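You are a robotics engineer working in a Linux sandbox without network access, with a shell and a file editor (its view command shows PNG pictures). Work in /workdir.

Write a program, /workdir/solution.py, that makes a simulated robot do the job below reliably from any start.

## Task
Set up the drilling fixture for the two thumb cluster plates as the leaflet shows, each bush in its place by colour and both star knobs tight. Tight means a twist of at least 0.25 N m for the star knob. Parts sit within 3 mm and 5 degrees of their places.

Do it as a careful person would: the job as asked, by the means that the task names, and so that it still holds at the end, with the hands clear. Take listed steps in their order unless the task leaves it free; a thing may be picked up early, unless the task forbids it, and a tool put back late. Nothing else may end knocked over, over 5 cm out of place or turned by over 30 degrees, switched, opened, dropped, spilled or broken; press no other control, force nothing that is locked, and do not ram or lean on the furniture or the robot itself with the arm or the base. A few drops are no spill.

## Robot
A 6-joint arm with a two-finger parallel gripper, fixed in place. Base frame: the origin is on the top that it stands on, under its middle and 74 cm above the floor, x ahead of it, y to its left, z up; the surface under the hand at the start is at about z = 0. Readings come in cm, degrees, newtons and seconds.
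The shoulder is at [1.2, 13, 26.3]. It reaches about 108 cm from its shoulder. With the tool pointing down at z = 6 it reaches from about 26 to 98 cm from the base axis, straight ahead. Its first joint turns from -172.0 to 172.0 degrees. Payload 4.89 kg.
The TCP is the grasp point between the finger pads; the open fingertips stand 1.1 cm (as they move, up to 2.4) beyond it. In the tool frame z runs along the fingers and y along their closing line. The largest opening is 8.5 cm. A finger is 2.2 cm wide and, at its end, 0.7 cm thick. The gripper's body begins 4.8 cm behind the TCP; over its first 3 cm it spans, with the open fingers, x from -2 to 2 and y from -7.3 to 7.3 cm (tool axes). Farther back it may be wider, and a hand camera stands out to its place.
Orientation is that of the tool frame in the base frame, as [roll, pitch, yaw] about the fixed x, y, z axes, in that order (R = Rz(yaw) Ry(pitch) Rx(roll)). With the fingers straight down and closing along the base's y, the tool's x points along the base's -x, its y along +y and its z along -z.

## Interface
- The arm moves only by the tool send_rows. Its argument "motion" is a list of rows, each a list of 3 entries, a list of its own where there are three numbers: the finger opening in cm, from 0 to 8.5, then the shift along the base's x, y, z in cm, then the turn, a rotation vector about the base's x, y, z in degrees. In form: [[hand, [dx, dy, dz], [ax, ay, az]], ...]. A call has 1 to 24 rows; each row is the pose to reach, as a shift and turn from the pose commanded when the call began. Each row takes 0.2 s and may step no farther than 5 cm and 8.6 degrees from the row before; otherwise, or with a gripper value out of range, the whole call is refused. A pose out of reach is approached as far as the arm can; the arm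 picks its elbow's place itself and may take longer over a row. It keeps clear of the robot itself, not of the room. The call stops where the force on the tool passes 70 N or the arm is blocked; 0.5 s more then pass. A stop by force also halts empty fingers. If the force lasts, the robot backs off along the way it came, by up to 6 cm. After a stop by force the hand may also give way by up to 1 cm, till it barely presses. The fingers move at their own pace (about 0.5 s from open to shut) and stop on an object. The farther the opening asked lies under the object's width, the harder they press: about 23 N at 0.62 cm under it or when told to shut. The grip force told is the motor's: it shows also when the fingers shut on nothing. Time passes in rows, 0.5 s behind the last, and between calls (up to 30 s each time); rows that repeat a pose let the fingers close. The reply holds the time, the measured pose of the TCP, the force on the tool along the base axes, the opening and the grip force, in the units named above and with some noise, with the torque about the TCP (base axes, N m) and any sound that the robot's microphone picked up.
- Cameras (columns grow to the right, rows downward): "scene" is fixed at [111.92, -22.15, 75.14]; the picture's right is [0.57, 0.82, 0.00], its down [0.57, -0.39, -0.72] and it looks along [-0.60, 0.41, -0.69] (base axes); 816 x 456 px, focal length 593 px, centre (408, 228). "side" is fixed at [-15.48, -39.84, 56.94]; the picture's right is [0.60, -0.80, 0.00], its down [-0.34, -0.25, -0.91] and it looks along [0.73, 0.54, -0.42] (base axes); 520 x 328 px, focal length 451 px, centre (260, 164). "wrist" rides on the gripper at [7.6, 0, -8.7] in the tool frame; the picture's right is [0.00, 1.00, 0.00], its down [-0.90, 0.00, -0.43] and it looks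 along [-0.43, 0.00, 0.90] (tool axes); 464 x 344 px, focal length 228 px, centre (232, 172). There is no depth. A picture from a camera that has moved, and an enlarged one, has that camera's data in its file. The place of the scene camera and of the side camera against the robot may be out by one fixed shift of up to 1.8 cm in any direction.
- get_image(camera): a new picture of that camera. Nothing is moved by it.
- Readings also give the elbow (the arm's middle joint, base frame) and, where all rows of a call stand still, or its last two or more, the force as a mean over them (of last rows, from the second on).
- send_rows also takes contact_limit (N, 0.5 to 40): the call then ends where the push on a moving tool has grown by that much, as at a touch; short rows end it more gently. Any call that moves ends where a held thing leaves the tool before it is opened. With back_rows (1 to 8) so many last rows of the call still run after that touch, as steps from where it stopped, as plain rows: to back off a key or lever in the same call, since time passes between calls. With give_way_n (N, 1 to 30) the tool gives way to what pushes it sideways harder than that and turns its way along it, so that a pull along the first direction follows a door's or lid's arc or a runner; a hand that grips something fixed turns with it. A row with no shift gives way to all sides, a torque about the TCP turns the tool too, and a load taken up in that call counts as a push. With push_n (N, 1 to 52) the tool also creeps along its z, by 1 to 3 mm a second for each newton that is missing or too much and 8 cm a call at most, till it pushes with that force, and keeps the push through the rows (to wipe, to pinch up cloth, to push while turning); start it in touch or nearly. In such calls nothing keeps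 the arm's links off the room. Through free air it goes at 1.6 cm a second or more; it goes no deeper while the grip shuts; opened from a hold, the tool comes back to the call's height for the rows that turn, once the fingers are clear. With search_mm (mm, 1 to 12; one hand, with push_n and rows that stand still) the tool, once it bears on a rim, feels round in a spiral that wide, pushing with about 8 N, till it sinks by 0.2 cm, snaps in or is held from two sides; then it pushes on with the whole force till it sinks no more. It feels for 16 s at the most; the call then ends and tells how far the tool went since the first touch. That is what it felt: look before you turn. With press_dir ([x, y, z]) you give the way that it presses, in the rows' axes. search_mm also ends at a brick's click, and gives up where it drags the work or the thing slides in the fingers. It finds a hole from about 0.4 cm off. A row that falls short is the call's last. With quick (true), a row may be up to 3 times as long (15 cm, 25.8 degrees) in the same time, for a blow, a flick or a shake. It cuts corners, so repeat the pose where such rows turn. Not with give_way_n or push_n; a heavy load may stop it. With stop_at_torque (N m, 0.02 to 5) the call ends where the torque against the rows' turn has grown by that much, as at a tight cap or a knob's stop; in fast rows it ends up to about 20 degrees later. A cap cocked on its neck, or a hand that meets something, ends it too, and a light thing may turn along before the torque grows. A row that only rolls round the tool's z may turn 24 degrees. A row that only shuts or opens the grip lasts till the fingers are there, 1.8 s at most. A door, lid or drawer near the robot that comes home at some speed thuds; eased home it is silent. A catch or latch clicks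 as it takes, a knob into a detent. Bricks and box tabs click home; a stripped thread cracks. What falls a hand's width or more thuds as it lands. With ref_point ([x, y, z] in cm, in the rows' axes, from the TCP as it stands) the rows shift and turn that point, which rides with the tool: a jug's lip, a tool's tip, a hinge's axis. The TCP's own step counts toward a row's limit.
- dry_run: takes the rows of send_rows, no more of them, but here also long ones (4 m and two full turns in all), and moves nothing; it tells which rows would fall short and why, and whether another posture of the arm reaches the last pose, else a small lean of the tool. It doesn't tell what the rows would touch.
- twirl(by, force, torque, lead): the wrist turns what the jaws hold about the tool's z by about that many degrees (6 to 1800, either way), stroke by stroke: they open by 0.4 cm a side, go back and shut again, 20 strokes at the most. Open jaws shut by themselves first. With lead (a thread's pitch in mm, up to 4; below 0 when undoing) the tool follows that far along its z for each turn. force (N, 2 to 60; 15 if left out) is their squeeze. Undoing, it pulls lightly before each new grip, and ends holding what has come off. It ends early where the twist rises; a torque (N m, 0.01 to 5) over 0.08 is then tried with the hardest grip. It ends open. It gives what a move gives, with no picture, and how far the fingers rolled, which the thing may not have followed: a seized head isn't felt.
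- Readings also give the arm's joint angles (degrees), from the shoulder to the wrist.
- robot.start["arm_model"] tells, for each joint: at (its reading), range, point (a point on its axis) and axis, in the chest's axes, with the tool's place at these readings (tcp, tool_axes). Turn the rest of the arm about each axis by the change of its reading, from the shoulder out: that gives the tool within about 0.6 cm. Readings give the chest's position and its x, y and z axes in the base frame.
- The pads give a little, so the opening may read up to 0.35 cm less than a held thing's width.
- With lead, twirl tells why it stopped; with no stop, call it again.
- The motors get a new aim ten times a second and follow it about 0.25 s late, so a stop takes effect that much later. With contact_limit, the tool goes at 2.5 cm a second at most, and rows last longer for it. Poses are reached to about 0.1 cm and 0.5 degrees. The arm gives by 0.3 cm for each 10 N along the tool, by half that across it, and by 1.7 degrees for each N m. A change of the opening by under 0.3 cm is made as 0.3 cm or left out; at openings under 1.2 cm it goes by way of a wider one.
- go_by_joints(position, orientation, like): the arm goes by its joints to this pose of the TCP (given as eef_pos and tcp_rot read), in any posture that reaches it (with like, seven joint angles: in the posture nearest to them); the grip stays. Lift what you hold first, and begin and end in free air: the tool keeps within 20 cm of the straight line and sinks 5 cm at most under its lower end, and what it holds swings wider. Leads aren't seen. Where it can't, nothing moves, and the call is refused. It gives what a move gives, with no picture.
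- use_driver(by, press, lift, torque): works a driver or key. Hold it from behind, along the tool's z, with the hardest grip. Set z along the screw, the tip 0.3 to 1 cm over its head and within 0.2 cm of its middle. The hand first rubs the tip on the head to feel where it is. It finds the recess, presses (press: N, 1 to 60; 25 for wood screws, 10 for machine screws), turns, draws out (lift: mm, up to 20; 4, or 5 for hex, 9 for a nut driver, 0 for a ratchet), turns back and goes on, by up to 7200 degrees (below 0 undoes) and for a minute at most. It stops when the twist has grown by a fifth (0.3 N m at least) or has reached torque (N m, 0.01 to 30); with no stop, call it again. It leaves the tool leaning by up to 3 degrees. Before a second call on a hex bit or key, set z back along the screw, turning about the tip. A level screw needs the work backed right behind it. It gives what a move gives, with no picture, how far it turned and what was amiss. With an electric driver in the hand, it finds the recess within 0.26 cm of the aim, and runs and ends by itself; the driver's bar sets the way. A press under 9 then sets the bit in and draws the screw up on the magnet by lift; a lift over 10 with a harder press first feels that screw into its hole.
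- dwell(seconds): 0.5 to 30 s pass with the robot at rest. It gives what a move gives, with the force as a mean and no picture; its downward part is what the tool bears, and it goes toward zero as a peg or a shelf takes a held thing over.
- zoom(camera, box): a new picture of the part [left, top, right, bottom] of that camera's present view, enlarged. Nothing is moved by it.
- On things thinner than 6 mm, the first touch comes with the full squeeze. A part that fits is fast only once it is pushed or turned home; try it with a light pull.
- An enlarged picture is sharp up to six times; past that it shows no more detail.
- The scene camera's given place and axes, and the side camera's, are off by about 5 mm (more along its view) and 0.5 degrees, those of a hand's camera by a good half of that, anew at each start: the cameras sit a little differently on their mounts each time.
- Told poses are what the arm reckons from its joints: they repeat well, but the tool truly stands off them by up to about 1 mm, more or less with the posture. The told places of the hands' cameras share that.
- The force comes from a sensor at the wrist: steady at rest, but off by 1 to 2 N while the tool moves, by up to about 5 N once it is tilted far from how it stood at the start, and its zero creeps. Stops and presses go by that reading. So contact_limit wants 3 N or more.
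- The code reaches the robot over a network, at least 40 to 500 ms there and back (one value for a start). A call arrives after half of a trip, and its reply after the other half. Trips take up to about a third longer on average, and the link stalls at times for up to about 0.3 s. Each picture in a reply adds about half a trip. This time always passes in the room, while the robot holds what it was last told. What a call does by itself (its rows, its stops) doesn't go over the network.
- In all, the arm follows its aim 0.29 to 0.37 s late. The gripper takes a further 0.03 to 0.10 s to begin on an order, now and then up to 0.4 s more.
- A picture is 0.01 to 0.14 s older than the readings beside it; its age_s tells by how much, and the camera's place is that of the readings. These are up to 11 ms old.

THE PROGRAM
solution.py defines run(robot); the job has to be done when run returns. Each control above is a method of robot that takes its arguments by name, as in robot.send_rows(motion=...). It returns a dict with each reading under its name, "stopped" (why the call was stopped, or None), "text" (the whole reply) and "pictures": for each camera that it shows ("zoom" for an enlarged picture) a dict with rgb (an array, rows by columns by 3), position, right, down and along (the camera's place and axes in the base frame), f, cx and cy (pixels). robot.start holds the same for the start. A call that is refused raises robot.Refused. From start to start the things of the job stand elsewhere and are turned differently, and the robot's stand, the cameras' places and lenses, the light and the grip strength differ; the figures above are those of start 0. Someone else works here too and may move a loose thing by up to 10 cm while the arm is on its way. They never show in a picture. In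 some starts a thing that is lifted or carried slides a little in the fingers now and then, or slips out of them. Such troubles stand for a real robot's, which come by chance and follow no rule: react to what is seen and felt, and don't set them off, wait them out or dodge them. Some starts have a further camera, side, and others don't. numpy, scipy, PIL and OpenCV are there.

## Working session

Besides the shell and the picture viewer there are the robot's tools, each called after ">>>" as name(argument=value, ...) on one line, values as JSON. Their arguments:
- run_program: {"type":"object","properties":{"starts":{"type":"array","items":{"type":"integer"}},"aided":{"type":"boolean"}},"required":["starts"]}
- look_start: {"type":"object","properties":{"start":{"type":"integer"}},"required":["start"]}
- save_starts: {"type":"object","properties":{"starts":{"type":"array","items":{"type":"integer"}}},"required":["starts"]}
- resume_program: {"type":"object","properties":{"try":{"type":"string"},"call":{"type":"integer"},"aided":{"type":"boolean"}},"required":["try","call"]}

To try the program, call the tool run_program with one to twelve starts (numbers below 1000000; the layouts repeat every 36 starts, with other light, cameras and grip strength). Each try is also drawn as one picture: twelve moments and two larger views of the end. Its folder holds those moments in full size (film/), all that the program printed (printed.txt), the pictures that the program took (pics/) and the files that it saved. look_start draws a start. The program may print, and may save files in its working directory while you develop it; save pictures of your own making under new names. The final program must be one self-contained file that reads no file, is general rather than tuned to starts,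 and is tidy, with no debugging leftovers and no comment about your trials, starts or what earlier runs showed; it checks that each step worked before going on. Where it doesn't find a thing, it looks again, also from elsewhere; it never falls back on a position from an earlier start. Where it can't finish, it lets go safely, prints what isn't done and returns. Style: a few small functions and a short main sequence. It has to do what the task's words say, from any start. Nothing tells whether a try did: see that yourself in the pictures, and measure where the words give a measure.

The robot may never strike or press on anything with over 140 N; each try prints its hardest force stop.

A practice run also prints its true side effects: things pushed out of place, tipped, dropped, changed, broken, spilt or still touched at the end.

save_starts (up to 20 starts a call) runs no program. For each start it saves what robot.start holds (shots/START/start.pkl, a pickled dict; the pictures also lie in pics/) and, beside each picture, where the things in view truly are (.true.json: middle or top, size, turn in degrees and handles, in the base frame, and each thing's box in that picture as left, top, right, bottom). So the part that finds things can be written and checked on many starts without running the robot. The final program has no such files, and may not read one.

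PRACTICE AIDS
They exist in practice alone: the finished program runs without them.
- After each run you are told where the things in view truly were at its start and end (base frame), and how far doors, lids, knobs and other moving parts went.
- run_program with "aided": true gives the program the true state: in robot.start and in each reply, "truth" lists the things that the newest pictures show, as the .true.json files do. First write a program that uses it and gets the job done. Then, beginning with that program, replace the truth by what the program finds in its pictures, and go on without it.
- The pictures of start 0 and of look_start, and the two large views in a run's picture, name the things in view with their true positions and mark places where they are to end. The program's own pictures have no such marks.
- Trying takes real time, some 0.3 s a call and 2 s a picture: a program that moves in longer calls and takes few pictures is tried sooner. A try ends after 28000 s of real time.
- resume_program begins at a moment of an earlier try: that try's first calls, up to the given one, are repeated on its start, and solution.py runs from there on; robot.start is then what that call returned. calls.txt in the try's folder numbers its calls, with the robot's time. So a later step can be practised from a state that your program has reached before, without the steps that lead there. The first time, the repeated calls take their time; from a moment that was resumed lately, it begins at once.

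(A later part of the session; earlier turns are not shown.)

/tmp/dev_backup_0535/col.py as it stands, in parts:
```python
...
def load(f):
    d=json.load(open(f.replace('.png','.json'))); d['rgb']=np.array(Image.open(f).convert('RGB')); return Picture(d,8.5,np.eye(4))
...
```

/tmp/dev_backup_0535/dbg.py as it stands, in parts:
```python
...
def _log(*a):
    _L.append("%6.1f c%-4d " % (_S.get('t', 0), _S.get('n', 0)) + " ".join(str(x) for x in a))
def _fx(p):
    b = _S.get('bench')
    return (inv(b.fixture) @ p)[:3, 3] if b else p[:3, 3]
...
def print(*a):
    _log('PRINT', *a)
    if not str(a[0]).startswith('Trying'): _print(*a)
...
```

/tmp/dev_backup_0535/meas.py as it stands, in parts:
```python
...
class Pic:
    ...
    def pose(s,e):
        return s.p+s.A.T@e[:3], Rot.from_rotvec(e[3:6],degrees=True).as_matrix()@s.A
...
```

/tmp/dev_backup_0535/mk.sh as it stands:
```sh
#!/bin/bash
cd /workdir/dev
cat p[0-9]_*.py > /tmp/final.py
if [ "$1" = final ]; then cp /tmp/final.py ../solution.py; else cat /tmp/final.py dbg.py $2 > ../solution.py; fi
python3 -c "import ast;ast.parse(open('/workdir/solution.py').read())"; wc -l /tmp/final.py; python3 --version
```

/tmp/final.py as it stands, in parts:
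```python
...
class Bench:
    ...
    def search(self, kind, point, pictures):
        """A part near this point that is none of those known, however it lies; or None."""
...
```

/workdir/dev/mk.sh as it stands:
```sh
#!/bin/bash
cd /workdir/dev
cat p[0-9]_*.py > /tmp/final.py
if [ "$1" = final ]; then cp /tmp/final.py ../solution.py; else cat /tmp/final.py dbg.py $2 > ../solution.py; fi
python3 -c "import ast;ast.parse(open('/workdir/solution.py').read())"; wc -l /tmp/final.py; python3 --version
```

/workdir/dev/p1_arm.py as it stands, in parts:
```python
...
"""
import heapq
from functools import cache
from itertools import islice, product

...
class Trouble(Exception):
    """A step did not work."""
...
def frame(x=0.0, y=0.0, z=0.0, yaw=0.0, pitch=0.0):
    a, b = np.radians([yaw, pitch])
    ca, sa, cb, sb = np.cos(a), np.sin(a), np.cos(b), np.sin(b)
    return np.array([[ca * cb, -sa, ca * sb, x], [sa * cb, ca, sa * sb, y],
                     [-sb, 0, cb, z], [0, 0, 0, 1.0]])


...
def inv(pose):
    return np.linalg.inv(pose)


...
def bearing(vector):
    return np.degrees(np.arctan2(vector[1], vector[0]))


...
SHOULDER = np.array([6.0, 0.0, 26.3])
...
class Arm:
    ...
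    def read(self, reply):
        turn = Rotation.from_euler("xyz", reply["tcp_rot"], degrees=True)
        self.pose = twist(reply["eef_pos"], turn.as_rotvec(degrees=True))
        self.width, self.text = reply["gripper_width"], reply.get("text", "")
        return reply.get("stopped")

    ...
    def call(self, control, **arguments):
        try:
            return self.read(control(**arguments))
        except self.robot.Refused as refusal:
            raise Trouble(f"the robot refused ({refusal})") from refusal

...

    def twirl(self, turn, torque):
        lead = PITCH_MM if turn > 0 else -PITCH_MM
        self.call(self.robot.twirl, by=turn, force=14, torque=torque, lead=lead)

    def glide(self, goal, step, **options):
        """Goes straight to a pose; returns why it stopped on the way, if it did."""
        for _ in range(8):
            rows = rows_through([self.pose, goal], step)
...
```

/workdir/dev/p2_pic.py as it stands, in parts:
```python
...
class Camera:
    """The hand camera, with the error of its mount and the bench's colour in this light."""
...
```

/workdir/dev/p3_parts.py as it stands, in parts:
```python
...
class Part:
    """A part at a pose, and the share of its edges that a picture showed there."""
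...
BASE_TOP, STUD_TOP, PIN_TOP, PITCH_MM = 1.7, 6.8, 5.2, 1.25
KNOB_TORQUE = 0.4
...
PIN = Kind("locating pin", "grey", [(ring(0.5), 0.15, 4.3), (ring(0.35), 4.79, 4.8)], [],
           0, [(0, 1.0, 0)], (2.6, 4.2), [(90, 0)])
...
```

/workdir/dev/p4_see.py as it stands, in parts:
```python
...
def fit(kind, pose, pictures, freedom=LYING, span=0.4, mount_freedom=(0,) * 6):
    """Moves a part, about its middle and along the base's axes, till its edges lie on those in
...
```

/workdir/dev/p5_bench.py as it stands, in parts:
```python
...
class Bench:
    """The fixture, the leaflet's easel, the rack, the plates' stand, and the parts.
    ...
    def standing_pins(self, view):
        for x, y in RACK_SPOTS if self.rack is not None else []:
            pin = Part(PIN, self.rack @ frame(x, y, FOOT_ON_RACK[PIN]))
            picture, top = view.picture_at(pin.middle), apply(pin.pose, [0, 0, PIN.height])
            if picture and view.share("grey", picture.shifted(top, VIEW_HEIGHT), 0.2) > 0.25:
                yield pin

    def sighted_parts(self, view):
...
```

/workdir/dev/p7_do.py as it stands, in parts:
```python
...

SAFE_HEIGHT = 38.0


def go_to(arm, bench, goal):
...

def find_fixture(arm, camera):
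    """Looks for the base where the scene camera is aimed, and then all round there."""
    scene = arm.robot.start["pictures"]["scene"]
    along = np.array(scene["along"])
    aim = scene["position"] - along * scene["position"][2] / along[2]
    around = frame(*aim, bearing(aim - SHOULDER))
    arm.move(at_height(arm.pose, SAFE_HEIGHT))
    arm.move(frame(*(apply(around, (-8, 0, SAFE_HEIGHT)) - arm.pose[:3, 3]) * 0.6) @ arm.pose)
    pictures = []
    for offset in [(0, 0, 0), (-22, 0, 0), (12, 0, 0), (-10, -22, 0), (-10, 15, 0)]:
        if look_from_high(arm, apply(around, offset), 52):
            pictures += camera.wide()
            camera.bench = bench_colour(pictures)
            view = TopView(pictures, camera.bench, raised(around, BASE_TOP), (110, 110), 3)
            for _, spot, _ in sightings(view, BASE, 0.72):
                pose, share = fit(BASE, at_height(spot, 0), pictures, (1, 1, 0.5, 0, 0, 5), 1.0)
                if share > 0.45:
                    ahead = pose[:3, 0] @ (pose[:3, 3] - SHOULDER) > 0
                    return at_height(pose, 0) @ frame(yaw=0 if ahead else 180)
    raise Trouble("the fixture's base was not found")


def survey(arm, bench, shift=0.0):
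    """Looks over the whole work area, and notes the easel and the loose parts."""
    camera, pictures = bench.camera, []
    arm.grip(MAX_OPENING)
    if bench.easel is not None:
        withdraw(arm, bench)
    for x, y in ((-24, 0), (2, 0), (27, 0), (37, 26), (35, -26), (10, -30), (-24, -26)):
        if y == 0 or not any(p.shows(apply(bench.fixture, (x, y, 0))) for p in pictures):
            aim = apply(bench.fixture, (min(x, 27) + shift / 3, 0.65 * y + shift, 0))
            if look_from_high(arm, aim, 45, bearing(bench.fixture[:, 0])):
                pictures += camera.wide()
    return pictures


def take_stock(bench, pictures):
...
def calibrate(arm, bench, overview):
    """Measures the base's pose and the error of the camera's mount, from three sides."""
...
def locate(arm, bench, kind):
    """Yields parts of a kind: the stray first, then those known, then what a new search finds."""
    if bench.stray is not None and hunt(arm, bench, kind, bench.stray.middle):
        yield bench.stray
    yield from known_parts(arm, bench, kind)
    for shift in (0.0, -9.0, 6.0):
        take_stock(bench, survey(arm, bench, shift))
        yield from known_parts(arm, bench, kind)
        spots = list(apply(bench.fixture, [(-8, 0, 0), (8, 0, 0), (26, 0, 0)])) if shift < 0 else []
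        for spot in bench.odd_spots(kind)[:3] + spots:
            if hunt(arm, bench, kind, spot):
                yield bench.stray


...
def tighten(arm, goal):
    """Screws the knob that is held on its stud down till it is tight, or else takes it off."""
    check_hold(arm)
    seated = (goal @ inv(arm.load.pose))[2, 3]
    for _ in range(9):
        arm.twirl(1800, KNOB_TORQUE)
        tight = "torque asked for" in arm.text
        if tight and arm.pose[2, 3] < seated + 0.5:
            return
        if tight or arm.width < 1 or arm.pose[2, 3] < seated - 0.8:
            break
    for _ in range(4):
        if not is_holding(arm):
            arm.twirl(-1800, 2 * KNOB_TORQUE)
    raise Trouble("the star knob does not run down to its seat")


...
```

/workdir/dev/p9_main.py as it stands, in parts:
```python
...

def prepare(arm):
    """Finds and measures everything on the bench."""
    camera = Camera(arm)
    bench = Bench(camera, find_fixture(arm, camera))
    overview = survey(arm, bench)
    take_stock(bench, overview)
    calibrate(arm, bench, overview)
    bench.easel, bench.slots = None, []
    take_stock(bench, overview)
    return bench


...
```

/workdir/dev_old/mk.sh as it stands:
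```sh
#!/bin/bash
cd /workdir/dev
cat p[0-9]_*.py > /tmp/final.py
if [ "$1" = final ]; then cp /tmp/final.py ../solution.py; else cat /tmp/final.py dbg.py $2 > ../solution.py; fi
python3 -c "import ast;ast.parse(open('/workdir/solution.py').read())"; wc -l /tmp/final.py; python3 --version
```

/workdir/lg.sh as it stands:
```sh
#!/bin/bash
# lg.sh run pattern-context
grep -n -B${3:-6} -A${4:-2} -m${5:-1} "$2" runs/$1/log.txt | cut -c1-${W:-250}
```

```bash
cd /workdir; python3 - <<'E'
import glob,re
for f in sorted(glob.glob('runs/0[23]*/log.txt')):
    if int(f[5:8])<29: continue
    out=[];tool=None;roll=0
    for l in open(f):
        m=re.search(r'plan star knob.*tool \[([^\]]*)\]',l)
        if m: tool=float(m.group(1).split()[2]); roll=0
        m=re.search(r'twirl.*fingers rolled: ([-\d.]+).*?\[([^\]]*)\] \[',l)
        if m:
            roll+=float(m.group(1))
            if 'torque asked' in l: out.append('%.2f(tool %.2f roll %d)'%(float(m.group(2).split()[2])-5.7-tool,tool,roll))
    print(f,out)
E
./lg.sh 029_start54 "does not run down" 22 25 1 | cut -c1-260
```

```text
runs/029_start21/log.txt ['0.74(tool 3.41 roll 2177)', '0.06(tool 3.44 roll 2177)']
runs/029_start22/log.txt ['0.14(tool 3.44 roll 2331)', '0.32(tool 3.44 roll 2330)']
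runs/029_start24/log.txt []
runs/029_start37/log.txt ['-0.14(tool 3.44 roll 2179)', '0.21(tool 3.44 roll 2179)']
runs/029_start39/log.txt ['-0.03(tool 3.44 roll 2178)', '0.28(tool 3.41 roll 2187)']
runs/029_start40/log.txt ['0.11(tool 3.41 roll 2201)', '0.26(tool 3.41 roll 2175)']
runs/029_start41/log.txt ['0.16(tool 3.41 roll 2193)', '0.16(tool 3.41 roll 2182)']
runs/029_start54/log.txt ['0.33(tool 3.44 roll 2179)', '0.59(tool 3.41 roll 2179)']
runs/030_start12/log.txt []
runs/030_start24/log.txt []
runs/030_start45/log.txt []
runs/030_start9/log.txt []
runs/031_start54/log.txt []
runs/032_start56/log.txt ['0.04(tool 3.44 roll 2116)', '0.30(tool 3.44 roll 2131)']
runs/032_start57/log.txt ['0.10(tool 3.41 roll 2115)', '0.11(tool 3.44 roll 2115)']
runs/032_start58/log.txt ['-0.13(tool 3.44 roll 2131)', '0.05(tool 3.44 roll 2116)']
runs/032_start59/log.txt ['0.24(tool 3.41 roll 2118)', '0.07(tool 3.44 roll 2119)']
runs/032_start60/log.txt ['-0.01(tool 3.41 roll 2128)', '0.07(tool 3.41 roll 2118)']
runs/032_start61/log.txt ['0.07(tool 3.41 roll 2120)', '0.14(tool 3.41 roll 2125)']
runs/032_start62/log.txt ['-0.05(tool 3.44 roll 2134)', '0.40(tool 3.41 roll 2119)']
runs/032_start63/log.txt ['-0.04(tool 3.41 roll 2116)', '0.16(tool 3.41 roll 2126)']
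runs/033_start72/log.txt ['-0.07(tool 3.41 roll 2131)', '0.30(tool 3.41 roll 2121)']
runs/033_start73/log.txt ['-0.13(tool 3.44 roll 2143)', '0.09(tool 3.44 roll 2118)']
runs/033_start74/log.txt ['-0.17(tool 3.44 roll 2118)', '0.13(tool 3.41 roll 2119)']
runs/033_start75/log.txt ['-0.19(tool 3.44 roll 2116)', '0.24(tool 3.41 roll 2126)']
runs/033_start76/log.txt ['-0.04(tool 3.41 roll 2115)', '0.61(tool 3.41 roll 2115)']
runs/033_start77/log.txt ['-0.06(tool 3.41 roll 2114)', '0.04(tool 3.41 roll 2139)']
runs/033_start78/log.txt ['0.34(tool 3.41 roll 2140)', '0.17(tool 3.41 roll 2115)']
runs/033_start79/log.txt ['0.38(tool 3.44 roll 2142)', '0.36(tool 3.44 roll 2127)']
150- 580.9 c429  DONE clamp washer
151- 586.4 c434    near [('star knob', [36.0, 9.4, 0.0], 0.83), ('star knob', [28.3, 10.1, 0.0], 1.0), ('locating pin', [24.5, -2.9, 0.6], 1.0), ('locating pin', [20.5, -2.9, 0.6], 1.0)]
152- 586.4 c435    plan star knob [28.35 10.09  0.  ] tilt 0 to [-9.8 -0.   5.7] 0 cpu 0.9 dry 0 slant 0/0 tool [0.   0.   3.41] take 0.0/5.20 leave 0.0/5.20
153- 594.5 c439      fit take_hold star knob share 0.82 d [-0.03 -0.01  0.  ] rot [ 0.    0.   -0.05]
154- 598.6 c441      lower missing -0.06 w 5.21
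155- 608.8 c448      fit look_in_hand star knob share 0.68 d [-0.02  0.03 -0.  ] rot [ 0.    0.   -0.47]
156- 608.8 c448      fit look_in_hand star knob share 0.89 d [ 0.07  0.01 -0.14] rot [ 0.95 -0.52 -0.2 ]
157- 613.5 c451      send_rows {'contact_limit': 5} | stopped in row 6: the force on the tool changed by as much as was asked; the commanded pose now lies on the row's line, as far along as the tool got [-9.77  0.01 10.03] [-2.  -2.2  0. ] w 3.91 []
158- 613.5 c451      lower missing 0.96 w 3.91
159- 634.3 c452      twirl {'by': 1800, 'force': 14, 'torque': 0.4, 'lead': 1.25} | fingers rolled: 150.0 strokes: 2 stopped: the grip shut on nothing [-9.48  0.03  9.9 ] [ 0.1 -0.1  1.3] w 0.0 []
160- 636.5 c453      twirl {'by': 1800, 'force': 14, 'torque': 0.4, 'lead': 1.25} | fingers rolled: 0.0 strokes: 0 stopped: the jaws are shut, and hold nothing [-9.48  0.03  9.9 ] [ 0.1 -0.2  1.3] w 0.0 []
161- 638.9 c454      twirl {'by': 1800, 'force': 14, 'torque': 0.4, 'lead': 1.25} | fingers rolled: 0.0 strokes: 0 stopped: the jaws are shut, and hold nothing [-9.48  0.03  9.9 ] [0.  0.1 1.1] w 0.0 []
162- 641.1 c455      twirl {'by': 1800, 'force': 14, 'torque': 0.4, 'lead': 1.25} | fingers rolled: 0.0 strokes: 0 stopped: the jaws are shut, and hold nothing [-9.48  0.03  9.9 ] [ 0.2 -0.1  1. ] w 0.0 []
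163- 643.4 c456      twirl {'by': 1800, 'force': 14, 'torque': 0.4, 'lead': 1.25} | fingers rolled: 0.0 strokes: 0 stopped: the jaws are shut, and hold nothing [-9.48  0.03  9.9 ] [ 0.2 -0.3  1.3] w 0.0 []
164- 645.8 c457      twirl {'by': 1800, 'force': 14, 'torque': 0.4, 'lead': 1.25} | fingers rolled: 0.0 strokes: 0 stopped: the jaws are shut, and hold nothing [-9.48  0.03  9.9 ] [0.3 0.  1.1] w 0.0 []
165- 648.1 c458      twirl {'by': 1800, 'force': 14, 'torque': 0.4, 'lead': 1.25} | fingers rolled: 0.0 strokes: 0 stopped: the jaws are shut, and hold nothing [-9.48  0.03  9.9 ] [ 0.3 -0.1  1.1] w 0.0 []
166- 650.4 c459      twirl {'by': 1800, 'force': 14, 'torque': 0.4, 'lead': 1.25} | fingers rolled: 0.0 strokes: 0 stopped: the jaws are shut, and hold nothing [-9.48  0.03  9.9 ] [0.2 0.1 1.3] w 0.0 []
167- 652.7 c460      twirl {'by': 1800, 'force': 14, 'torque': 0.4, 'lead': 1.25} | fingers rolled: 0.0 strokes: 0 stopped: the jaws are shut, and hold nothing [-9.48  0.03  9.9 ] [ 0.4 -0.1  1.3] w 0.0 []
168- 655.0 c461      twirl {'by': -1800, 'force': 14, 'torque': 0.8, 'lead': -1.25} | fingers rolled: 0.0 strokes: 0 stopped: the jaws are shut, and hold nothing [-9.48  0.03  9.9 ] [0.2 0.2 1.1] w 0.0 []
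169- 657.3 c462      twirl {'by': -1800, 'force': 14, 'torque': 0.8, 'lead': -1.25} | fingers rolled: 0.0 strokes: 0 stopped: the jaws are shut, and hold nothing [-9.48  0.03  9.9 ] [ 0.2 -0.2  1.2] w 0.0 []
170- 659.6 c463      twirl {'by': -1800, 'force': 14, 'torque': 0.8, 'lead': -1.25} | fingers rolled: 0.0 strokes: 0 stopped: the jaws are shut, and hold nothing [-9.48  0.03  9.9 ] [ 0.3 -0.2  1.5] w 0.0 []
171- 662.0 c464      twirl {'by': -1800, 'force': 14, 'torque': 0.8, 'lead': -1.25} | fingers rolled: 0.0 strokes: 0 stopped: the jaws are shut, and hold nothing [-9.48  0.03  9.9 ] [0.2 0.  1.3] w 0.0 []
172: 662.0 c464  PRINT Trying again: the star knob does not run down to its seat.
173- 679.5 c479    HUNT star knob at [-9.47 -0.05  2.  ] cpu 5 None truth []
174- 690.3 c484    near [('star knob', [36.0, 9.4, 0.0], 0.96)]
175- 690.3 c485    plan star knob [36.01  9.41  0.  ] tilt 0 to [-9.8 -0.   5.7] 0 cpu 0.2 dry 0 slant 0/0 tool [0.   0.   3.44] take 0.0/4.95 leave 0.0/4.95
176- 695.8 c489      fit take_hold star knob share 0.90 d [-0.04 -0.02  0.  ] rot [ 0.    0.   -0.16]
177- 700.0 c491      lower missing 0.05 w 4.99
178- 710.5 c498      fit look_in_hand star knob share 0.63 d [-0.13  0.14  0.  ] rot [ 0.    0.   -0.95]
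179- 710.5 c498      fit look_in_hand star knob share 0.89 d [ 0.02 -0.03 -0.44] rot [ 0.76  0.32 -0.19]
180- 715.4 c501      send_rows {'contact_limit': 5} | stopped in row 7: the force on the tool changed by as much as was asked; the commanded pose now lies on the row's line, as far along as the tool got [-9.85  0.02 10.29] [ 0.3 -0.5  1.1] w 3.81 []
181- 715.4 c501      lower missing 0.69 w 3.81
182- 780.8 c502      twirl {'by': 1800, 'force': 14, 'torque': 0.4, 'lead': 1.25} | fingers rolled: 1050.0 strokes: 7 [-9.86 -0.03  9.88] [-0.1  0.4  0.9] w 5.67 []
183- 843.2 c503      twirl {'by': 1800, 'force': 14, 'torque': 0.4, 'lead': 1.25} | fingers rolled: 900.0 strokes: 6 [-9.85 -0.01  9.52] [-0.2 -0.9  0.8] w 5.67 []
184- 878.2 c504      twirl {'by': 1800, 'force': 14, 'torque': 0.4, 'lead': 1.25} | fingers rolled: 229.0 strokes: 4 stopped: the twist at the wrist rose to the torque asked for [-9.85  0.02  9.47] [0.1 0.  1. ] w 5.67 []
185- 881.2 c506  DONE star knob
186- 902.5 c530  stock 1 [('star knob', [-7.1, 15.8, 0.9])] easel [-0.5  18.17  0.  ]
187- 914.4 c535    near [('star knob', [-5.3, 15.4, 0.0], 0.55)]
188- 930.0 c548    HUNT star knob at [-5.31 15.4   2.  ] cpu 5 ('mid', array([ 58.72, -10.59,   1.46]), 'fx', array([-6.03, 15.54,  1.46]), 'tilt 53 share 0.87') truth []
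189- 930.0 c548    plan star knob [-7.04 15.76  0.68] tilt 53 to [ 9.8 -0.   5.7] 0 cpu 0.0 dry 0 None
190- 930.0 c549    plan star knob [-7.04 15.76  0.68] tilt 53 to [ -2.83 -15.83   0.  ] 0 cpu 1.6 dry 0 slant 35/18 tool [-0.86 -0.5   3.56] take 2.9/4.60 leave 0.6/5.20
191- 942.0 c553      fit take_hold star knob share 0.71 d [-0.03 -0.04  0.  ] rot [ 0.   -0.    0.07]
192- 946.7 c555      lower missing -0.05 w 4.59
193- 958.9 c562      send_rows {'contact_limit': 4} | stopped in row 8: the force on the tool changed by as much as was asked; the commanded pose now lies on the row's line, as far along as the tool got [ -3.77 -15.6    3.55] [-0.6 -0.3  2. ] w 3.91 
194- 958.9 c562      lower missing 0.09 w 3.91
195- 976.3 c577    HUNT star knob at [ -2.84 -15.88   2.  ] cpu 4 ('mid', array([ 38.76, -35.  ,   1.23]), 'fx', array([ -2.84, -15.84,   1.23]), 'tilt 0 share 0.96') truth []
196- 976.3 c578    plan star knob [ -2.84 -15.84  -0.07] tilt 0 to [ 9.8 -0.   5.7] 0 cpu 0.2 dry 0 slant 0/0 tool [0.   0.   3.41] take 0.0/5.20 leave 0.0/5.20
197- 987.0 c582      fit take_hold star knob share 0.94 d [-0.03 -0.02  0.  ] rot [0.   0.   0.15]
```

```bash
cd /workdir; python3 - <<'E'
import glob,re,pickle
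print(list(pickle.load(open(sorted(glob.glob('shots/*/start.pkl'))[0],'rb')).keys()))
for f in sorted(glob.glob('runs/0[23]*/log.txt')):
    if int(f[5:8])<22: continue
    out=[];done=0
    for l in open(f):
        if 'DONE' in l: done+=1
        if done>=2: break
        if ' stock ' in l or ' near ' in l:
            out.append(('S' if ' stock ' in l else 'n%d:'%done)+str(l.count('locating pin')))
    if out[:4]!=['S2','S2','n0:2','n1:1']: print(f,out)
E
```

```text
['stopped', 'text', 'time_s', 'eef_pos', 'tcp_rot', 'wrist_force', 'wrist_torque', 'gripper_width', 'gripper_force', 'joint angles', 'elbow', 'chest position', 'chest axes', 'pictures', 'arm_model']
runs/022_start50/log.txt ['S0', 'S2', 'n0:2', 'n1:1']
runs/023_start36/log.txt ['S3', 'S3', 'n0:2', 'n1:1']
runs/023_start48/log.txt ['S0', 'S2', 'n0:2', 'n1:1']
runs/023_start49/log.txt ['S0', 'S2', 'n0:2', 'n1:1']
runs/023_start52/log.txt ['S0', 'S2', 'n0:2', 'n1:1']
runs/024_start54/log.txt ['S3', 'S2', 'n0:0', 'S2', 'n0:0']
runs/025_start54/log.txt ['S2', 'S2', 'n0:0', 'n0:0']
runs/026_start22/log.txt []
runs/026_start24/log.txt ['S2', 'S4', 'n0:2', 'n1:1']
runs/026_start25/log.txt ['S2', 'S2', 'n0:3', 'n1:1']
runs/026_start26/log.txt ['S1', 'S1', 'n0:2', 'n1:1']
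runs/027_start24/log.txt ['S2', 'S2', 'n0:0']
runs/028_start0/log.txt []
runs/028_start24/log.txt []
runs/029_start24/log.txt ['S3', 'S4', 'n0:3', 'n1:1']
runs/030_start12/log.txt ['S0', 'S2', 'n0:2', 'n1:1']
runs/030_start24/log.txt ['S2', 'S4', 'n0:3', 'n1:1']
runs/031_start54/log.txt []
runs/032_start57/log.txt ['S0', 'S2', 'n0:2', 'n1:1']
runs/032_start58/log.txt ['S0', 'S2', 'n0:2', 'n1:1']
runs/032_start59/log.txt ['S0', 'S2', 'n0:2', 'n1:1']
runs/032_start60/log.txt ['S3', 'S4', 'n0:3', 'n1:1']
runs/032_start61/log.txt ['S0', 'S2', 'n0:2', 'n1:1']
runs/032_start62/log.txt ['S1', 'S1', 'n0:2', 'n1:2']
runs/033_start74/log.txt ['S2', 'S2', 'n0:3', 'n1:1']
runs/033_start78/log.txt ['S0', 'S2', 'n0:2', 'n1:1']
```

```bash
cd /workdir/dev; cat > /tmp/ed.py <<'E'
def rep(f, a, b):
    s = open(f).read()
    assert s.count(a) == 1, (f, a, s.count(a))
    open(f, 'w').write(s.replace(a, b))
E
cat > /tmp/e1.py <<'E'
from ed import rep
rep('p5_bench.py', """                yield pin
""", """                yield Part(PIN, pin.pose, fit(PIN, pin.pose, [picture], (0.3, 0.3, 0, 0, 0, 0))[1])
""")
rep('p1_arm.py', """    def twirl(self, turn, torque):
        lead = PITCH_MM if turn > 0 else -PITCH_MM
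        self.call(self.robot.twirl, by=turn, force=14, torque=torque, lead=lead)
""", """    def twirl(self, turn, torque):
        \"\"\"Turns a knob along its thread; returns how far down that has taken it.\"\"\"
        lead = PITCH_MM if turn > 0 else -PITCH_MM
        self.call(self.robot.twirl, by=turn, force=14, torque=torque, lead=lead)
        rolled = re.search(r"fingers rolled: (-?[\\d.]+)", self.text)
        return float(rolled[1]) / 360 * PITCH_MM / 10 if rolled else 0.0
""")
rep('p1_arm.py', "import heapq\n", "import heapq\nimport re\n")
rep('p7_do.py', """    seated = (goal @ inv(arm.load.pose))[2, 3]
    for _ in range(9):
        arm.twirl(1800, KNOB_TORQUE)
        tight = "torque asked for" in arm.text
        if tight and arm.pose[2, 3] < seated + 0.5:
            return
""", """    seated = (goal @ inv(arm.load.pose))[2, 3]
    missing = arm.pose[2, 3] - seated
    for _ in range(9):
        missing -= arm.twirl(1800, KNOB_TORQUE)
        tight = "torque asked for" in arm.text
        if tight and min(missing, arm.pose[2, 3] - seated) < 0.5:
            return
""")
rep('p9_main.py', '''def prepare(arm):
    """Finds and measures everything on the bench."""
    camera = Camera(arm)
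    bench = Bench(camera, find_fixture(arm, camera))
    overview = survey(arm, bench)
    take_stock(bench, overview)
    calibrate(arm, bench, overview)
    bench.easel, bench.slots = None, []
    take_stock(bench, overview)
    return bench
''', '''def measure_bench(arm, shift):
    """Finds and measures everything on the bench."""
    camera = Camera(arm)
    bench = Bench(camera, find_fixture(arm, camera, shift))
    overview = survey(arm, bench, shift)
    take_stock(bench, overview)
    calibrate(arm, bench, overview)
    bench.easel, bench.slots = None, []
    take_stock(bench, overview)
    return bench


def prepare(arm):
    for shift in LOOK_SHIFTS:
        try:
            return measure_bench(arm, shift)
        except Trouble as trouble:
            print(f"Looking again: {trouble}.")
    raise Trouble("the bench could not be made out")
''')
rep('p7_do.py', "SAFE_HEIGHT = 38.0\n", "SAFE_HEIGHT = 38.0\nLOOK_SHIFTS = (0.0, -9.0, 6.0)          # of the viewpoints, from one search to the next\n")
rep('p7_do.py', "for shift in (0.0, -9.0, 6.0):", "for shift in LOOK_SHIFTS:")
rep('p7_do.py', "def find_fixture(arm, camera):", "def find_fixture(arm, camera, shift):")
rep('p7_do.py', "around = frame(*aim, bearing(aim - SHOULDER))\n", "around = frame(*aim, bearing(aim - SHOULDER)) @ frame(y=shift)\n")
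rep('p7_do.py', "def survey(arm, bench, shift=0.0):", "def survey(arm, bench, shift):")
E
PYTHONPATH=/tmp python3 /tmp/e1.py; cat short.py; cat > only.py <<'E'

LEAFLET = LEAFLET[:1]
_mb = measure_bench
def measure_bench(arm, shift):
    b = _mb(arm, shift)
    _log('PINS', [(_fx(p.pose).round(1).tolist(), round(float(p.share), 2)) for p in b.loose if p.kind is PIN])
    _S['k'] = _S.get('k', 0) + 1
    if _S['k'] <= int(abs(b.fixture[0, 3]) * 7) % 3: raise Trouble('test')
    return b
E
./mk.sh dev only.py
```

```text
LEAFLET = LEAFLET[:4]
1689 /tmp/final.py
Python 3.13.15
```

>>> run_program(starts=[24,2,25,26,0,22])

```text
start 24: the program ran to its end; ended at 190 s after 151 calls; force stops 0; side effects: none; picture: runs/034_start24/film.png
truly, at the start (base frame, cm): backing board middle [36.1, -34.7, 0.5], turned 115.0 degrees; thumb cluster plate middle [18.4, -9.3, 1.6], turned -107.0 degrees; thumb cluster plate middle [27.2, -11.8, 1.6], turned -105.0 degrees; drill template middle [35.3, -56.0, 0.5], turned 59.0 degrees; wide drill bush middle [23.6, -65.3, 1.0], turned 94.0 degrees; narrow drill bush middle [18.7, -58.5, 1.0], turned 149.0 degrees; narrow drill bush middle [7.7, -72.5, 1.0], turned 45.0 degrees; wide drill bush middle [-0.8, -56.0, 1.0], turned -27.0 degrees; locating pin middle [10.8, -48.7, 3.0], turned -85.0 degrees; clamp strap middle [46.4, -70.8, 0.5], turned 121.0 degrees; clamp washer middle [11.6, -56.7, 2.2], turned -85.0 degrees; locating pin middle [11.2, -52.7, 3.0], turned -85.0 degrees; clamp strap middle [50.6, -64.1, 0.5], turned 10.0 degrees; clamp washer middle [11.9, -60.7, 2.2], turned -85.0 degrees; star knob middle [26.7, -71.5, 1.3], turned -118.0 degrees; star knob middle [39.2, -73.7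, 1.3], turned 71.0 degrees
truly, at the end (base frame, cm): backing board middle [36.1, -34.7, 0.5], turned 115.0 degrees; thumb cluster plate middle [18.4, -9.3, 1.6], turned -107.0 degrees; thumb cluster plate middle [27.2, -11.8, 1.6], turned -105.0 degrees; drill template middle [35.3, -56.0, 0.5], turned 59.0 degrees; wide drill bush middle [23.6, -65.3, 1.0], turned 94.0 degrees; narrow drill bush middle [18.7, -58.5, 1.0], turned 149.0 degrees; narrow drill bush middle [7.7, -72.5, 1.0], turned 45.0 degrees; wide drill bush middle [-0.8, -56.0, 1.0], turned -27.0 degrees; locating pin middle [24.9, -34.4, 2.8], turned -60.0 degrees; clamp strap middle [46.4, -70.8, 0.5], turned 121.0 degrees; clamp washer middle [11.6, -56.7, 2.2], turned -85.0 degrees; locating pin middle [22.2, -45.4, 2.8], turned -75.0 degrees; clamp strap middle [50.6, -64.1, 0.5], turned 10.0 degrees; clamp washer middle [11.9, -60.7, 2.2], turned -85.0 degrees; star knob middle [26.7, -71.5, 1.3], turned -118.0 degrees; star knob middle [39.2, -73.7, 1.3], turned 71.0 degrees
Looking again: test.
Looking again: test.
t=190 retries=0 hunts=0 rss=193MB

start 2: the program ran to its end; ended at 142 s after 128 calls; force stops 0; side effects: none; picture: runs/034_start2/film.png
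truly, at the start (base frame, cm): backing board middle [30.6, -36.8, 0.5], turned -82.0 degrees; thumb cluster plate middle [21.5, -19.2, 1.6], turned -84.0 degrees; thumb cluster plate middle [30.7, -17.9, 1.6], turned -81.0 degrees; drill template middle [29.9, -56.6, 0.5], turned -86.0 degrees; wide drill bush middle [16.6, -66.6, 1.6], turned -90.0 degrees; narrow drill bush middle [9.6, -65.7, 1.0], turned 99.0 degrees; narrow drill bush middle [8.9, -76.5, 1.0], turned -158.0 degrees; wide drill bush middle [-1.7, -67.1, 1.0], turned 25.0 degrees; locating pin middle [21.0, -62.6, 3.0], turned -90.0 degrees; clamp strap middle [27.2, -71.9, 0.5], turned -87.0 degrees; clamp washer middle [21.0, -70.6, 2.2], turned -90.0 degrees; locating pin middle [21.0, -66.6, 3.0], turned -90.0 degrees; clamp strap middle [1.9, -76.7, 0.5], turned -166.0 degrees; clamp washer middle [21.0, -74.6, 2.2], turned -90.0 degrees; star knob middle [25.4, -80.7, 1.3], turned -85.0 degrees; star knob middle [40.7, -75.4, 1.3], turned -99.0 degrees
truly, at the end (base frame, cm): backing board middle [30.6, -36.8, 0.5], turned -82.0 degrees; thumb cluster plate middle [21.5, -19.2, 1.6], turned -84.0 degrees; thumb cluster plate middle [30.7, -17.9, 1.6], turned -81.0 degrees; drill template middle [29.9, -56.6, 0.5], turned -86.0 degrees; wide drill bush middle [16.6, -66.6, 1.6], turned -90.0 degrees; narrow drill bush middle [9.6, -65.7, 1.0], turned 99.0 degrees; narrow drill bush middle [8.9, -76.5, 1.0], turned -158.0 degrees; wide drill bush middle [-1.7, -67.1, 1.0], turned 25.0 degrees; locating pin middle [19.9, -39.4, 2.8], turned -90.0 degrees; clamp strap middle [27.2, -71.9, 0.5], turned -87.0 degrees; clamp washer middle [21.0, -70.6, 2.2], turned -90.0 degrees; locating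 pin middle [17.2, -50.4, 2.8], turned -90.0 degrees; clamp strap middle [1.9, -76.7, 0.5], turned -166.0 degrees; clamp washer middle [21.0, -74.6, 2.2], turned -90.0 degrees; star knob middle [25.4, -80.7, 1.3], turned -85.0 degrees; star knob middle [40.7, -75.4, 1.3], turned -99.0 degrees
Looking again: test.
t=142 retries=0 hunts=0 rss=186MB

start 25: the program ran to its end; ended at 128 s after 86 calls; force stops 0; side effects: none; picture: runs/034_start25/film.png
truly, at the start (base frame, cm): backing board middle [54.5, 1.8, 0.5], turned 128.0 degrees; thumb cluster plate middle [30.0, 9.0, 1.6], turned -73.0 degrees; thumb cluster plate middle [38.8, 11.9, 1.6], turned -71.0 degrees; drill template middle [68.6, -9.9, 0.5], turned -48.0 degrees; wide drill bush middle [40.1, -31.5, 1.0], turned 180.0 degrees; narrow drill bush middle [50.6, -27.0, 1.0], turned 23.0 degrees; narrow drill bush middle [59.7, -47.2, 1.0], turned 107.0 degrees; wide drill bush middle [69.5, -33.7, 1.6], turned -45.0 degrees; locating pin middle [67.0, -24.9, 3.0], turned -45.0 degrees; clamp strap middle [88.5, -22.0, 0.5], turned -152.0 degrees; clamp washer middle [72.6, -30.6, 2.2], turned -45.0 degrees; locating pin middle [69.8, -27.8, 3.0], turned -45.0 degrees; clamp strap middle [56.3, -40.2, 0.5], turned 21.0 degrees; clamp washer middle [75.5, -33.4, 2.2], turned -45.0 degrees; star knob middle [81.5, -36.0, 1.3], turned -123.0 degrees; star knob middle [77.5, -26.1, 1.3], turned -1.0 degrees
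truly, at the end (base frame, cm): backing board middle [54.5, 1.8, 0.5], turned 128.0 degrees; thumb cluster plate middle [30.0, 9.0, 1.6], turned -73.0 degrees; thumb cluster plate middle [38.8, 11.9, 1.6], turned -71.0 degrees; drill template middle [68.6, -9.9, 0.5], turned -48.0 degrees; wide drill bush middle [40.1, -31.5, 1.0], turned 180.0 degrees; narrow drill bush middle [50.6, -27.0, 1.0], turned 23.0 degrees; narrow drill bush middle [59.7, -47.2, 1.0], turned 107.0 degrees; wide drill bush middle [69.5, -33.7, 1.6], turned -45.0 degrees; locating pin middle [49.0, -6.7, 2.8], turned -45.0 degrees; clamp strap middle [88.5, -22.0, 0.5], turned -152.0 degrees; clamp washer middle [72.6, -30.6, 2.2], turned -45.0 degrees; locating pin middle [54.9, -16.4, 2.8], turned -45.0 degrees; clamp strap middle [56.3, -40.2, 0.5], turned 21.0 degrees; clamp washer middle [75.5, -33.4, 2.2], turned -45.0 degrees; star knob middle [81.5, -36.0, 1.3], turned -123.0 degrees; star knob middle [77.5, -26.1, 1.3], turned -1.0 degrees
t=128 retries=0 hunts=0 rss=172MB

start 26: the program ran to its end; ended at 173 s after 130 calls; force stops 0; side effects: none; picture: runs/034_start26/film.png
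truly, at the start (base frame, cm): backing board middle [42.6, 2.3, 0.5], turned -2.0 degrees; thumb cluster plate middle [33.8, 20.1, 1.6], turned 17.0 degrees; thumb cluster plate middle [30.9, 28.9, 1.6], turned 20.0 degrees; drill template middle [59.3, 30.6, 0.5], turned 1.0 degrees; wide drill bush middle [88.3, 13.7, 1.0], turned -82.0 degrees; narrow drill bush middle [73.0, 1.0, 1.6], turned 10.0 degrees; narrow drill bush middle [92.8, 28.5, 1.0], turned -154.0 degrees; wide drill bush middle [80.9, 2.3, 1.6], turned 10.0 degrees; locating pin middle [72.3, 5.4, 3.0], turned 10.0 degrees; clamp strap middle [84.8, 28.6, 0.5], turned -38.0 degrees; clamp washer middle [80.2, 6.7, 2.2], turned 10.0 degrees; locating pin middle [76.2, 6.0, 3.0], turned 10.0 degrees; clamp strap middle [72.6, 28.4, 0.5], turned -3.0 degrees; clamp washer middle [84.1, 7.3, 2.2], turned 10.0 degrees; star knob middle [85.4, 37.6, 1.3], turned 68.0 degrees; star knob middle [94.7, 39.1, 1.3], turned -4.0 degrees
truly, at the end (base frame, cm): backing board middle [42.6, 2.3, 0.5], turned -2.0 degrees; thumb cluster plate middle [33.8, 20.1, 1.6], turned 17.0 degrees; thumb cluster plate middle [30.9, 28.9, 1.6], turned 20.0 degrees; drill template middle [59.3, 30.6, 0.5], turned 1.0 degrees; wide drill bush middle [88.3, 13.7, 1.0], turned -82.0 degrees; narrow drill bush middle [73.0, 1.0, 1.6], turned 10.0 degrees; narrow drill bush middle [92.8, 28.5, 1.0], turned -154.0 degrees; wide drill bush middle [80.9, 2.3, 1.6], turned 10.0 degrees; locating pin middle [65.4, 17.2, 2.8], turned 15.0 degrees; clamp strap middle [84.8, 28.6, 0.5], turned -38.0 degrees; clamp washer middle [80.2, 6.7, 2.2], turned 10.0 degrees; locating pin middle [54.4, 19.9, 2.8], turned 15.0 degrees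; clamp strap middle [72.6, 28.4, 0.5], turned -3.0 degrees; clamp washer middle [84.1, 7.3, 2.2], turned 10.0 degrees; star knob middle [85.4, 37.6, 1.3], turned 68.0 degrees; star knob middle [94.7, 39.1, 1.3], turned -4.0 degrees
Looking again: test.
t=173 retries=0 hunts=0 rss=209MB

start 0: the program ran to its end; ended at 103 s after 86 calls; force stops 0; side effects: none; picture: runs/034_start0/film.png
truly, at the start (base frame, cm): backing board middle [48.5, 28.8, 0.5], turned 2.0 degrees; thumb cluster plate middle [22.6, 12.0, 1.6], turned 16.0 degrees; thumb cluster plate middle [19.9, 20.8, 1.6], turned 18.0 degrees; drill template middle [66.2, 29.6, 0.5], turned 177.0 degrees; wide drill bush middle [69.0, 4.9, 1.0], turned -164.0 degrees; narrow drill bush middle [66.1, 17.5, 1.0], turned 165.0 degrees; narrow drill bush middle [82.5, 27.7, 1.0], turned 157.0 degrees; wide drill bush middle [80.9, 6.8, 1.0], turned -9.0 degrees; locating pin middle [71.8, 20.5, 3.0], turned -1.0 degrees; clamp strap middle [47.8, 8.2, 0.5], turned 151.0 degrees; clamp washer middle [79.8, 20.3, 2.2], turned -1.0 degrees; locating pin middle [75.8, 20.4, 3.0], turned -1.0 degrees; clamp strap middle [69.2, 10.5, 0.5], turned -176.0 degrees; clamp washer middle [83.8, 20.2, 2.2], turned -1.0 degrees; star knob middle [75.5, 39.0, 1.3], turned 83.0 degrees; star knob middle [79.5, 47.3, 1.3], turned 12.0 degrees
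truly, at the end (base frame, cm): backing board middle [48.5, 28.8, 0.5], turned 2.0 degrees; thumb cluster plate middle [22.6, 12.0, 1.6], turned 16.0 degrees; thumb cluster plate middle [19.9, 20.8, 1.6], turned 18.0 degrees; drill template middle [66.2, 29.6, 0.5], turned 177.0 degrees; wide drill bush middle [69.0, 4.9, 1.0], turned -164.0 degrees; narrow drill bush middle [66.1, 17.5, 1.0], turned 165.0 degrees; narrow drill bush middle [82.5, 27.7, 1.0], turned 157.0 degrees; wide drill bush middle [80.9, 6.8, 1.0], turned -9.0 degrees; locating pin middle [44.4, 19.9, 2.8], turned 0.0 degrees; clamp strap middle [47.8, 8.2, 0.5], turned 151.0 degrees; clamp washer middle [79.8, 20.3, 2.2], turned -1.0 degrees; locating pin middle [55.4, 17.2, 2.8], turned 0.0 degrees; clamp strap middle [69.2, 10.5, 0.5], turned -176.0 degrees; clamp washer middle [83.8, 20.2, 2.2], turned -1.0 degrees; star knob middle [75.5, 39.0, 1.3], turned 83.0 degrees; star knob middle [79.5, 47.3, 1.3], turned 12.0 degrees
t=103 retries=0 hunts=0 rss=172MB

start 22: the program ran to its end; ended at 255 s after 167 calls; force stops 0; side effects: none; picture: runs/034_start22/film.png
truly, at the start (base frame, cm): backing board middle [37.9, 41.5, 0.5], turned 1.0 degrees; thumb cluster plate middle [21.8, 22.5, 1.6], turned 19.0 degrees; thumb cluster plate middle [18.7, 31.1, 1.6], turned 21.0 degrees; drill template middle [58.4, 40.2, 0.5], turned -6.0 degrees; wide drill bush middle [74.0, 25.3, 1.6], turned 0.0 degrees; narrow drill bush middle [56.1, 17.2, 1.0], turned 5.0 degrees; narrow drill bush middle [77.6, 10.1, 1.0], turned -50.0 degrees; wide drill bush middle [72.8, 8.5, 1.0], turned -20.0 degrees; locating pin middle [70.0, 29.7, 3.0], turned 0.0 degrees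; clamp strap middle [71.8, 36.4, 0.5], turned 146.0 degrees; clamp washer middle [78.0, 29.7, 2.2], turned 0.0 degrees; locating pin middle [74.0, 29.7, 3.0], turned 0.0 degrees; clamp strap middle [76.4, 47.9, 0.5], turned 158.0 degrees; clamp washer middle [82.0, 29.7, 2.2], turned 0.0 degrees; star knob middle [82.3, 39.5, 1.3], turned 24.0 degrees; star knob middle [80.2, 58.5, 1.3], turned -54.0 degrees
truly, at the end (base frame, cm): backing board middle [37.9, 41.5, 0.5], turned 1.0 degrees; thumb cluster plate middle [21.8, 22.5, 1.6], turned 19.0 degrees; thumb cluster plate middle [18.7, 31.1, 1.6], turned 21.0 degrees; drill template middle [58.4, 40.2, 0.5], turned -6.0 degrees; wide drill bush middle [74.0, 25.3, 1.6], turned 0.0 degrees; narrow drill bush middle [56.1, 17.2, 1.0], turned 5.0 degrees; narrow drill bush middle [77.6, 10.1, 1.0], turned -50.0 degrees; wide drill bush middle [72.8, 8.5, 1.0], turned -20.0 degrees; locating pin middle [44.4, 29.9, 2.8], turned 2.0 degrees; clamp strap middle [71.8, 36.4, 0.5], turned 146.0 degrees; clamp washer middle [78.0, 29.7, 2.2], turned 0.0 degrees; locating pin middle [55.4, 27.2, 2.8], turned 1.0 degrees; clamp strap middle [76.4, 47.9, 0.5], turned 158.0 degrees; clamp washer middle [82.0, 29.7, 2.2], turned 0.0 degrees; star knob middle [82.3, 39.5, 1.3], turned 24.0 degrees; star knob middle [80.2, 58.5, 1.3], turned -54.0 degrees
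Looking again: test.
Looking again: test.
t=255 retries=0 hunts=0 rss=207MB
```

```bash
cd /workdir; for f in runs/034_*/log.txt; do echo $f; grep "PINS\|cal \[" $f | cut -c1-200; grep " near " $f | grep -o "('locating pin[^)]*)" | tr '\n' ' '; echo; done
```

```text
runs/034_start0/log.txt
  32.1 c34   cal [49.83 18.55  0.  ] 0.03 [ 0.12 -0.09 -0.14] [-0.17 -0.08 -0.07]
  32.1 c34   PINS [([21.9, 2.0, 0.6], 0.65), ([25.9, 1.9, 0.6], 0.3)]
('locating pin', [21.8, 2.0, 0.6], 1.0) ('locating pin', [25.8, 1.9, 0.6], 0.73) ('locating pin', [25.9, 1.9, 0.6], 1.0) 
runs/034_start2/log.txt
  36.2 c38   cal [ 18.42 -44.94   0.  ] -90.05 [-0.22  0.12 -1.  ] [ 0.18 -0.21 -0.17]
  36.2 c38   PINS [([17.6, 2.5, 0.6], 0.85), ([21.6, 2.5, 0.6], 0.77)]
  77.1 c76   cal [ 18.43 -44.95   0.  ] -90.02 [-0.17  0.18 -0.98] [ 0.24 -0.29 -0.21]
  77.1 c76   PINS [([17.6, 2.4, 0.6], 0.9), ([21.6, 2.5, 0.6], 0.98)]
('locating pin', [21.6, 2.5, 0.6], 0.75) ('locating pin', [17.6, 2.5, 0.6], 1.0) ('locating pin', [21.6, 2.5, 0.6], 1.0) 
runs/034_start22/log.txt
  42.5 c38   cal [50.1  28.57  0.  ] -0.01 [-0.08  0.1   0.67] [-0.09 -0.36  0.12]
  42.5 c38   PINS [([20.0, 1.2, 0.6], 0.86), ([24.0, 1.2, 0.6], 0.32)]
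  90.2 c72   cal [50.11 28.58 -0.  ] -0.0 [-0.08  0.08  0.67] [-0.11 -0.36  0.11]
  90.2 c72   PINS [([20.0, 1.2, 0.6], 0.85), ([24.0, 1.2, 0.6], 0.96)]
 149.4 c114  cal [50.12 28.58  0.  ] -0.02 [-0.14  0.05  0.65] [-0.2  -0.25  0.15]
 149.4 c114  PINS [([20.0, 1.2, 0.6], 0.9), ([24.0, 1.2, 0.6], 0.84)]
('locating pin', [20.0, 1.2, 0.6], 1.0) ('locating pin', [24.0, 1.2, 0.6], 0.68) ('locating pin', [24.0, 1.2, 0.6], 1.0) 
runs/034_start24/log.txt
  36.9 c34   cal [ 23.45 -40.1    0.  ] -89.97 [0.35 0.11 0.23] [-0.05 -0.09 -0.34]
  36.9 c34   PINS [([9.1, -17.1, 0.6], 0.31), ([8.7, -12.7, 0.6], 0.94), ([13.1, -16.7, 0.6], 0.31), ([12.7, -12.3, 0.6], 1.0)]
  79.1 c68   cal [ 23.45 -40.08   0.  ] -90.05 [0.37 0.1  0.2 ] [-0.03 -0.16 -0.27]
  79.1 c68   PINS [([8.7, -12.7, 0.6], 0.96), ([12.7, -12.4, 0.6], 0.81)]
 121.5 c102  cal [ 23.46 -40.09   0.  ] -89.97 [0.34 0.09 0.22] [-0.06 -0.06 -0.33]
 121.5 c102  PINS [([8.6, -12.6, 0.6], 0.96), ([12.6, -12.2, 0.6], 0.94), ([17.0, -16.2, 0.6], 0.28), ([21.0, -15.9, 0.6], 0.32)]
('locating pin', [21.1, -16.0, 0.6], 0.31) ('locating pin', [12.7, -12.3, 0.6], 0.62) ('locating pin', [8.7, -12.7, 0.6], 1.0) ('locating pin', [12.7, -12.3, 0.6], 1.0) 
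runs/034_start25/log.txt
  41.7 c34   cal [ 51.99 -11.59   0.  ] -45.0 [ 0.02 -0.15 -0.27] [ 0.1   0.2  -0.17]
  41.7 c34   PINS [([20.1, 1.2, 0.6], 0.8), ([24.1, 1.2, 0.6], 0.76)]
('locating pin', [24.0, 1.2, 0.6], 0.64) ('locating pin', [20.0, 1.2, 0.6], 1.0) ('locating pin', [24.0, 1.2, 0.6], 1.0) 
runs/034_start26/log.txt
  49.1 c42   cal [60.19 18.53  0.  ] 0.07 [ 0.12 -0.16 -0.1 ] [ 0.19  0.02 -0.1 ]
  49.1 c42   PINS [([16.3, -12.5, 0.6], 0.94)]
 100.7 c80   cal [60.2  18.53 -0.  ] 0.1 [ 0.1  -0.14 -0.09] [ 0.22  0.05 -0.12]
 100.7 c80   PINS [([16.3, -12.5, 0.6], 0.88)]
('locating pin', [12.3, -13.2, 0.6], 0.64) ('locating pin', [16.2, -12.5, 0.6], 1.0) ('locating pin', [12.3, -13.2, 0.6], 1.0) 
```

```bash
cd /workdir/dev; ./mk.sh final; cp ../solution.py /workdir/dev/final_v1.txt
```

```text
1689 /tmp/final.py
Python 3.13.15
```

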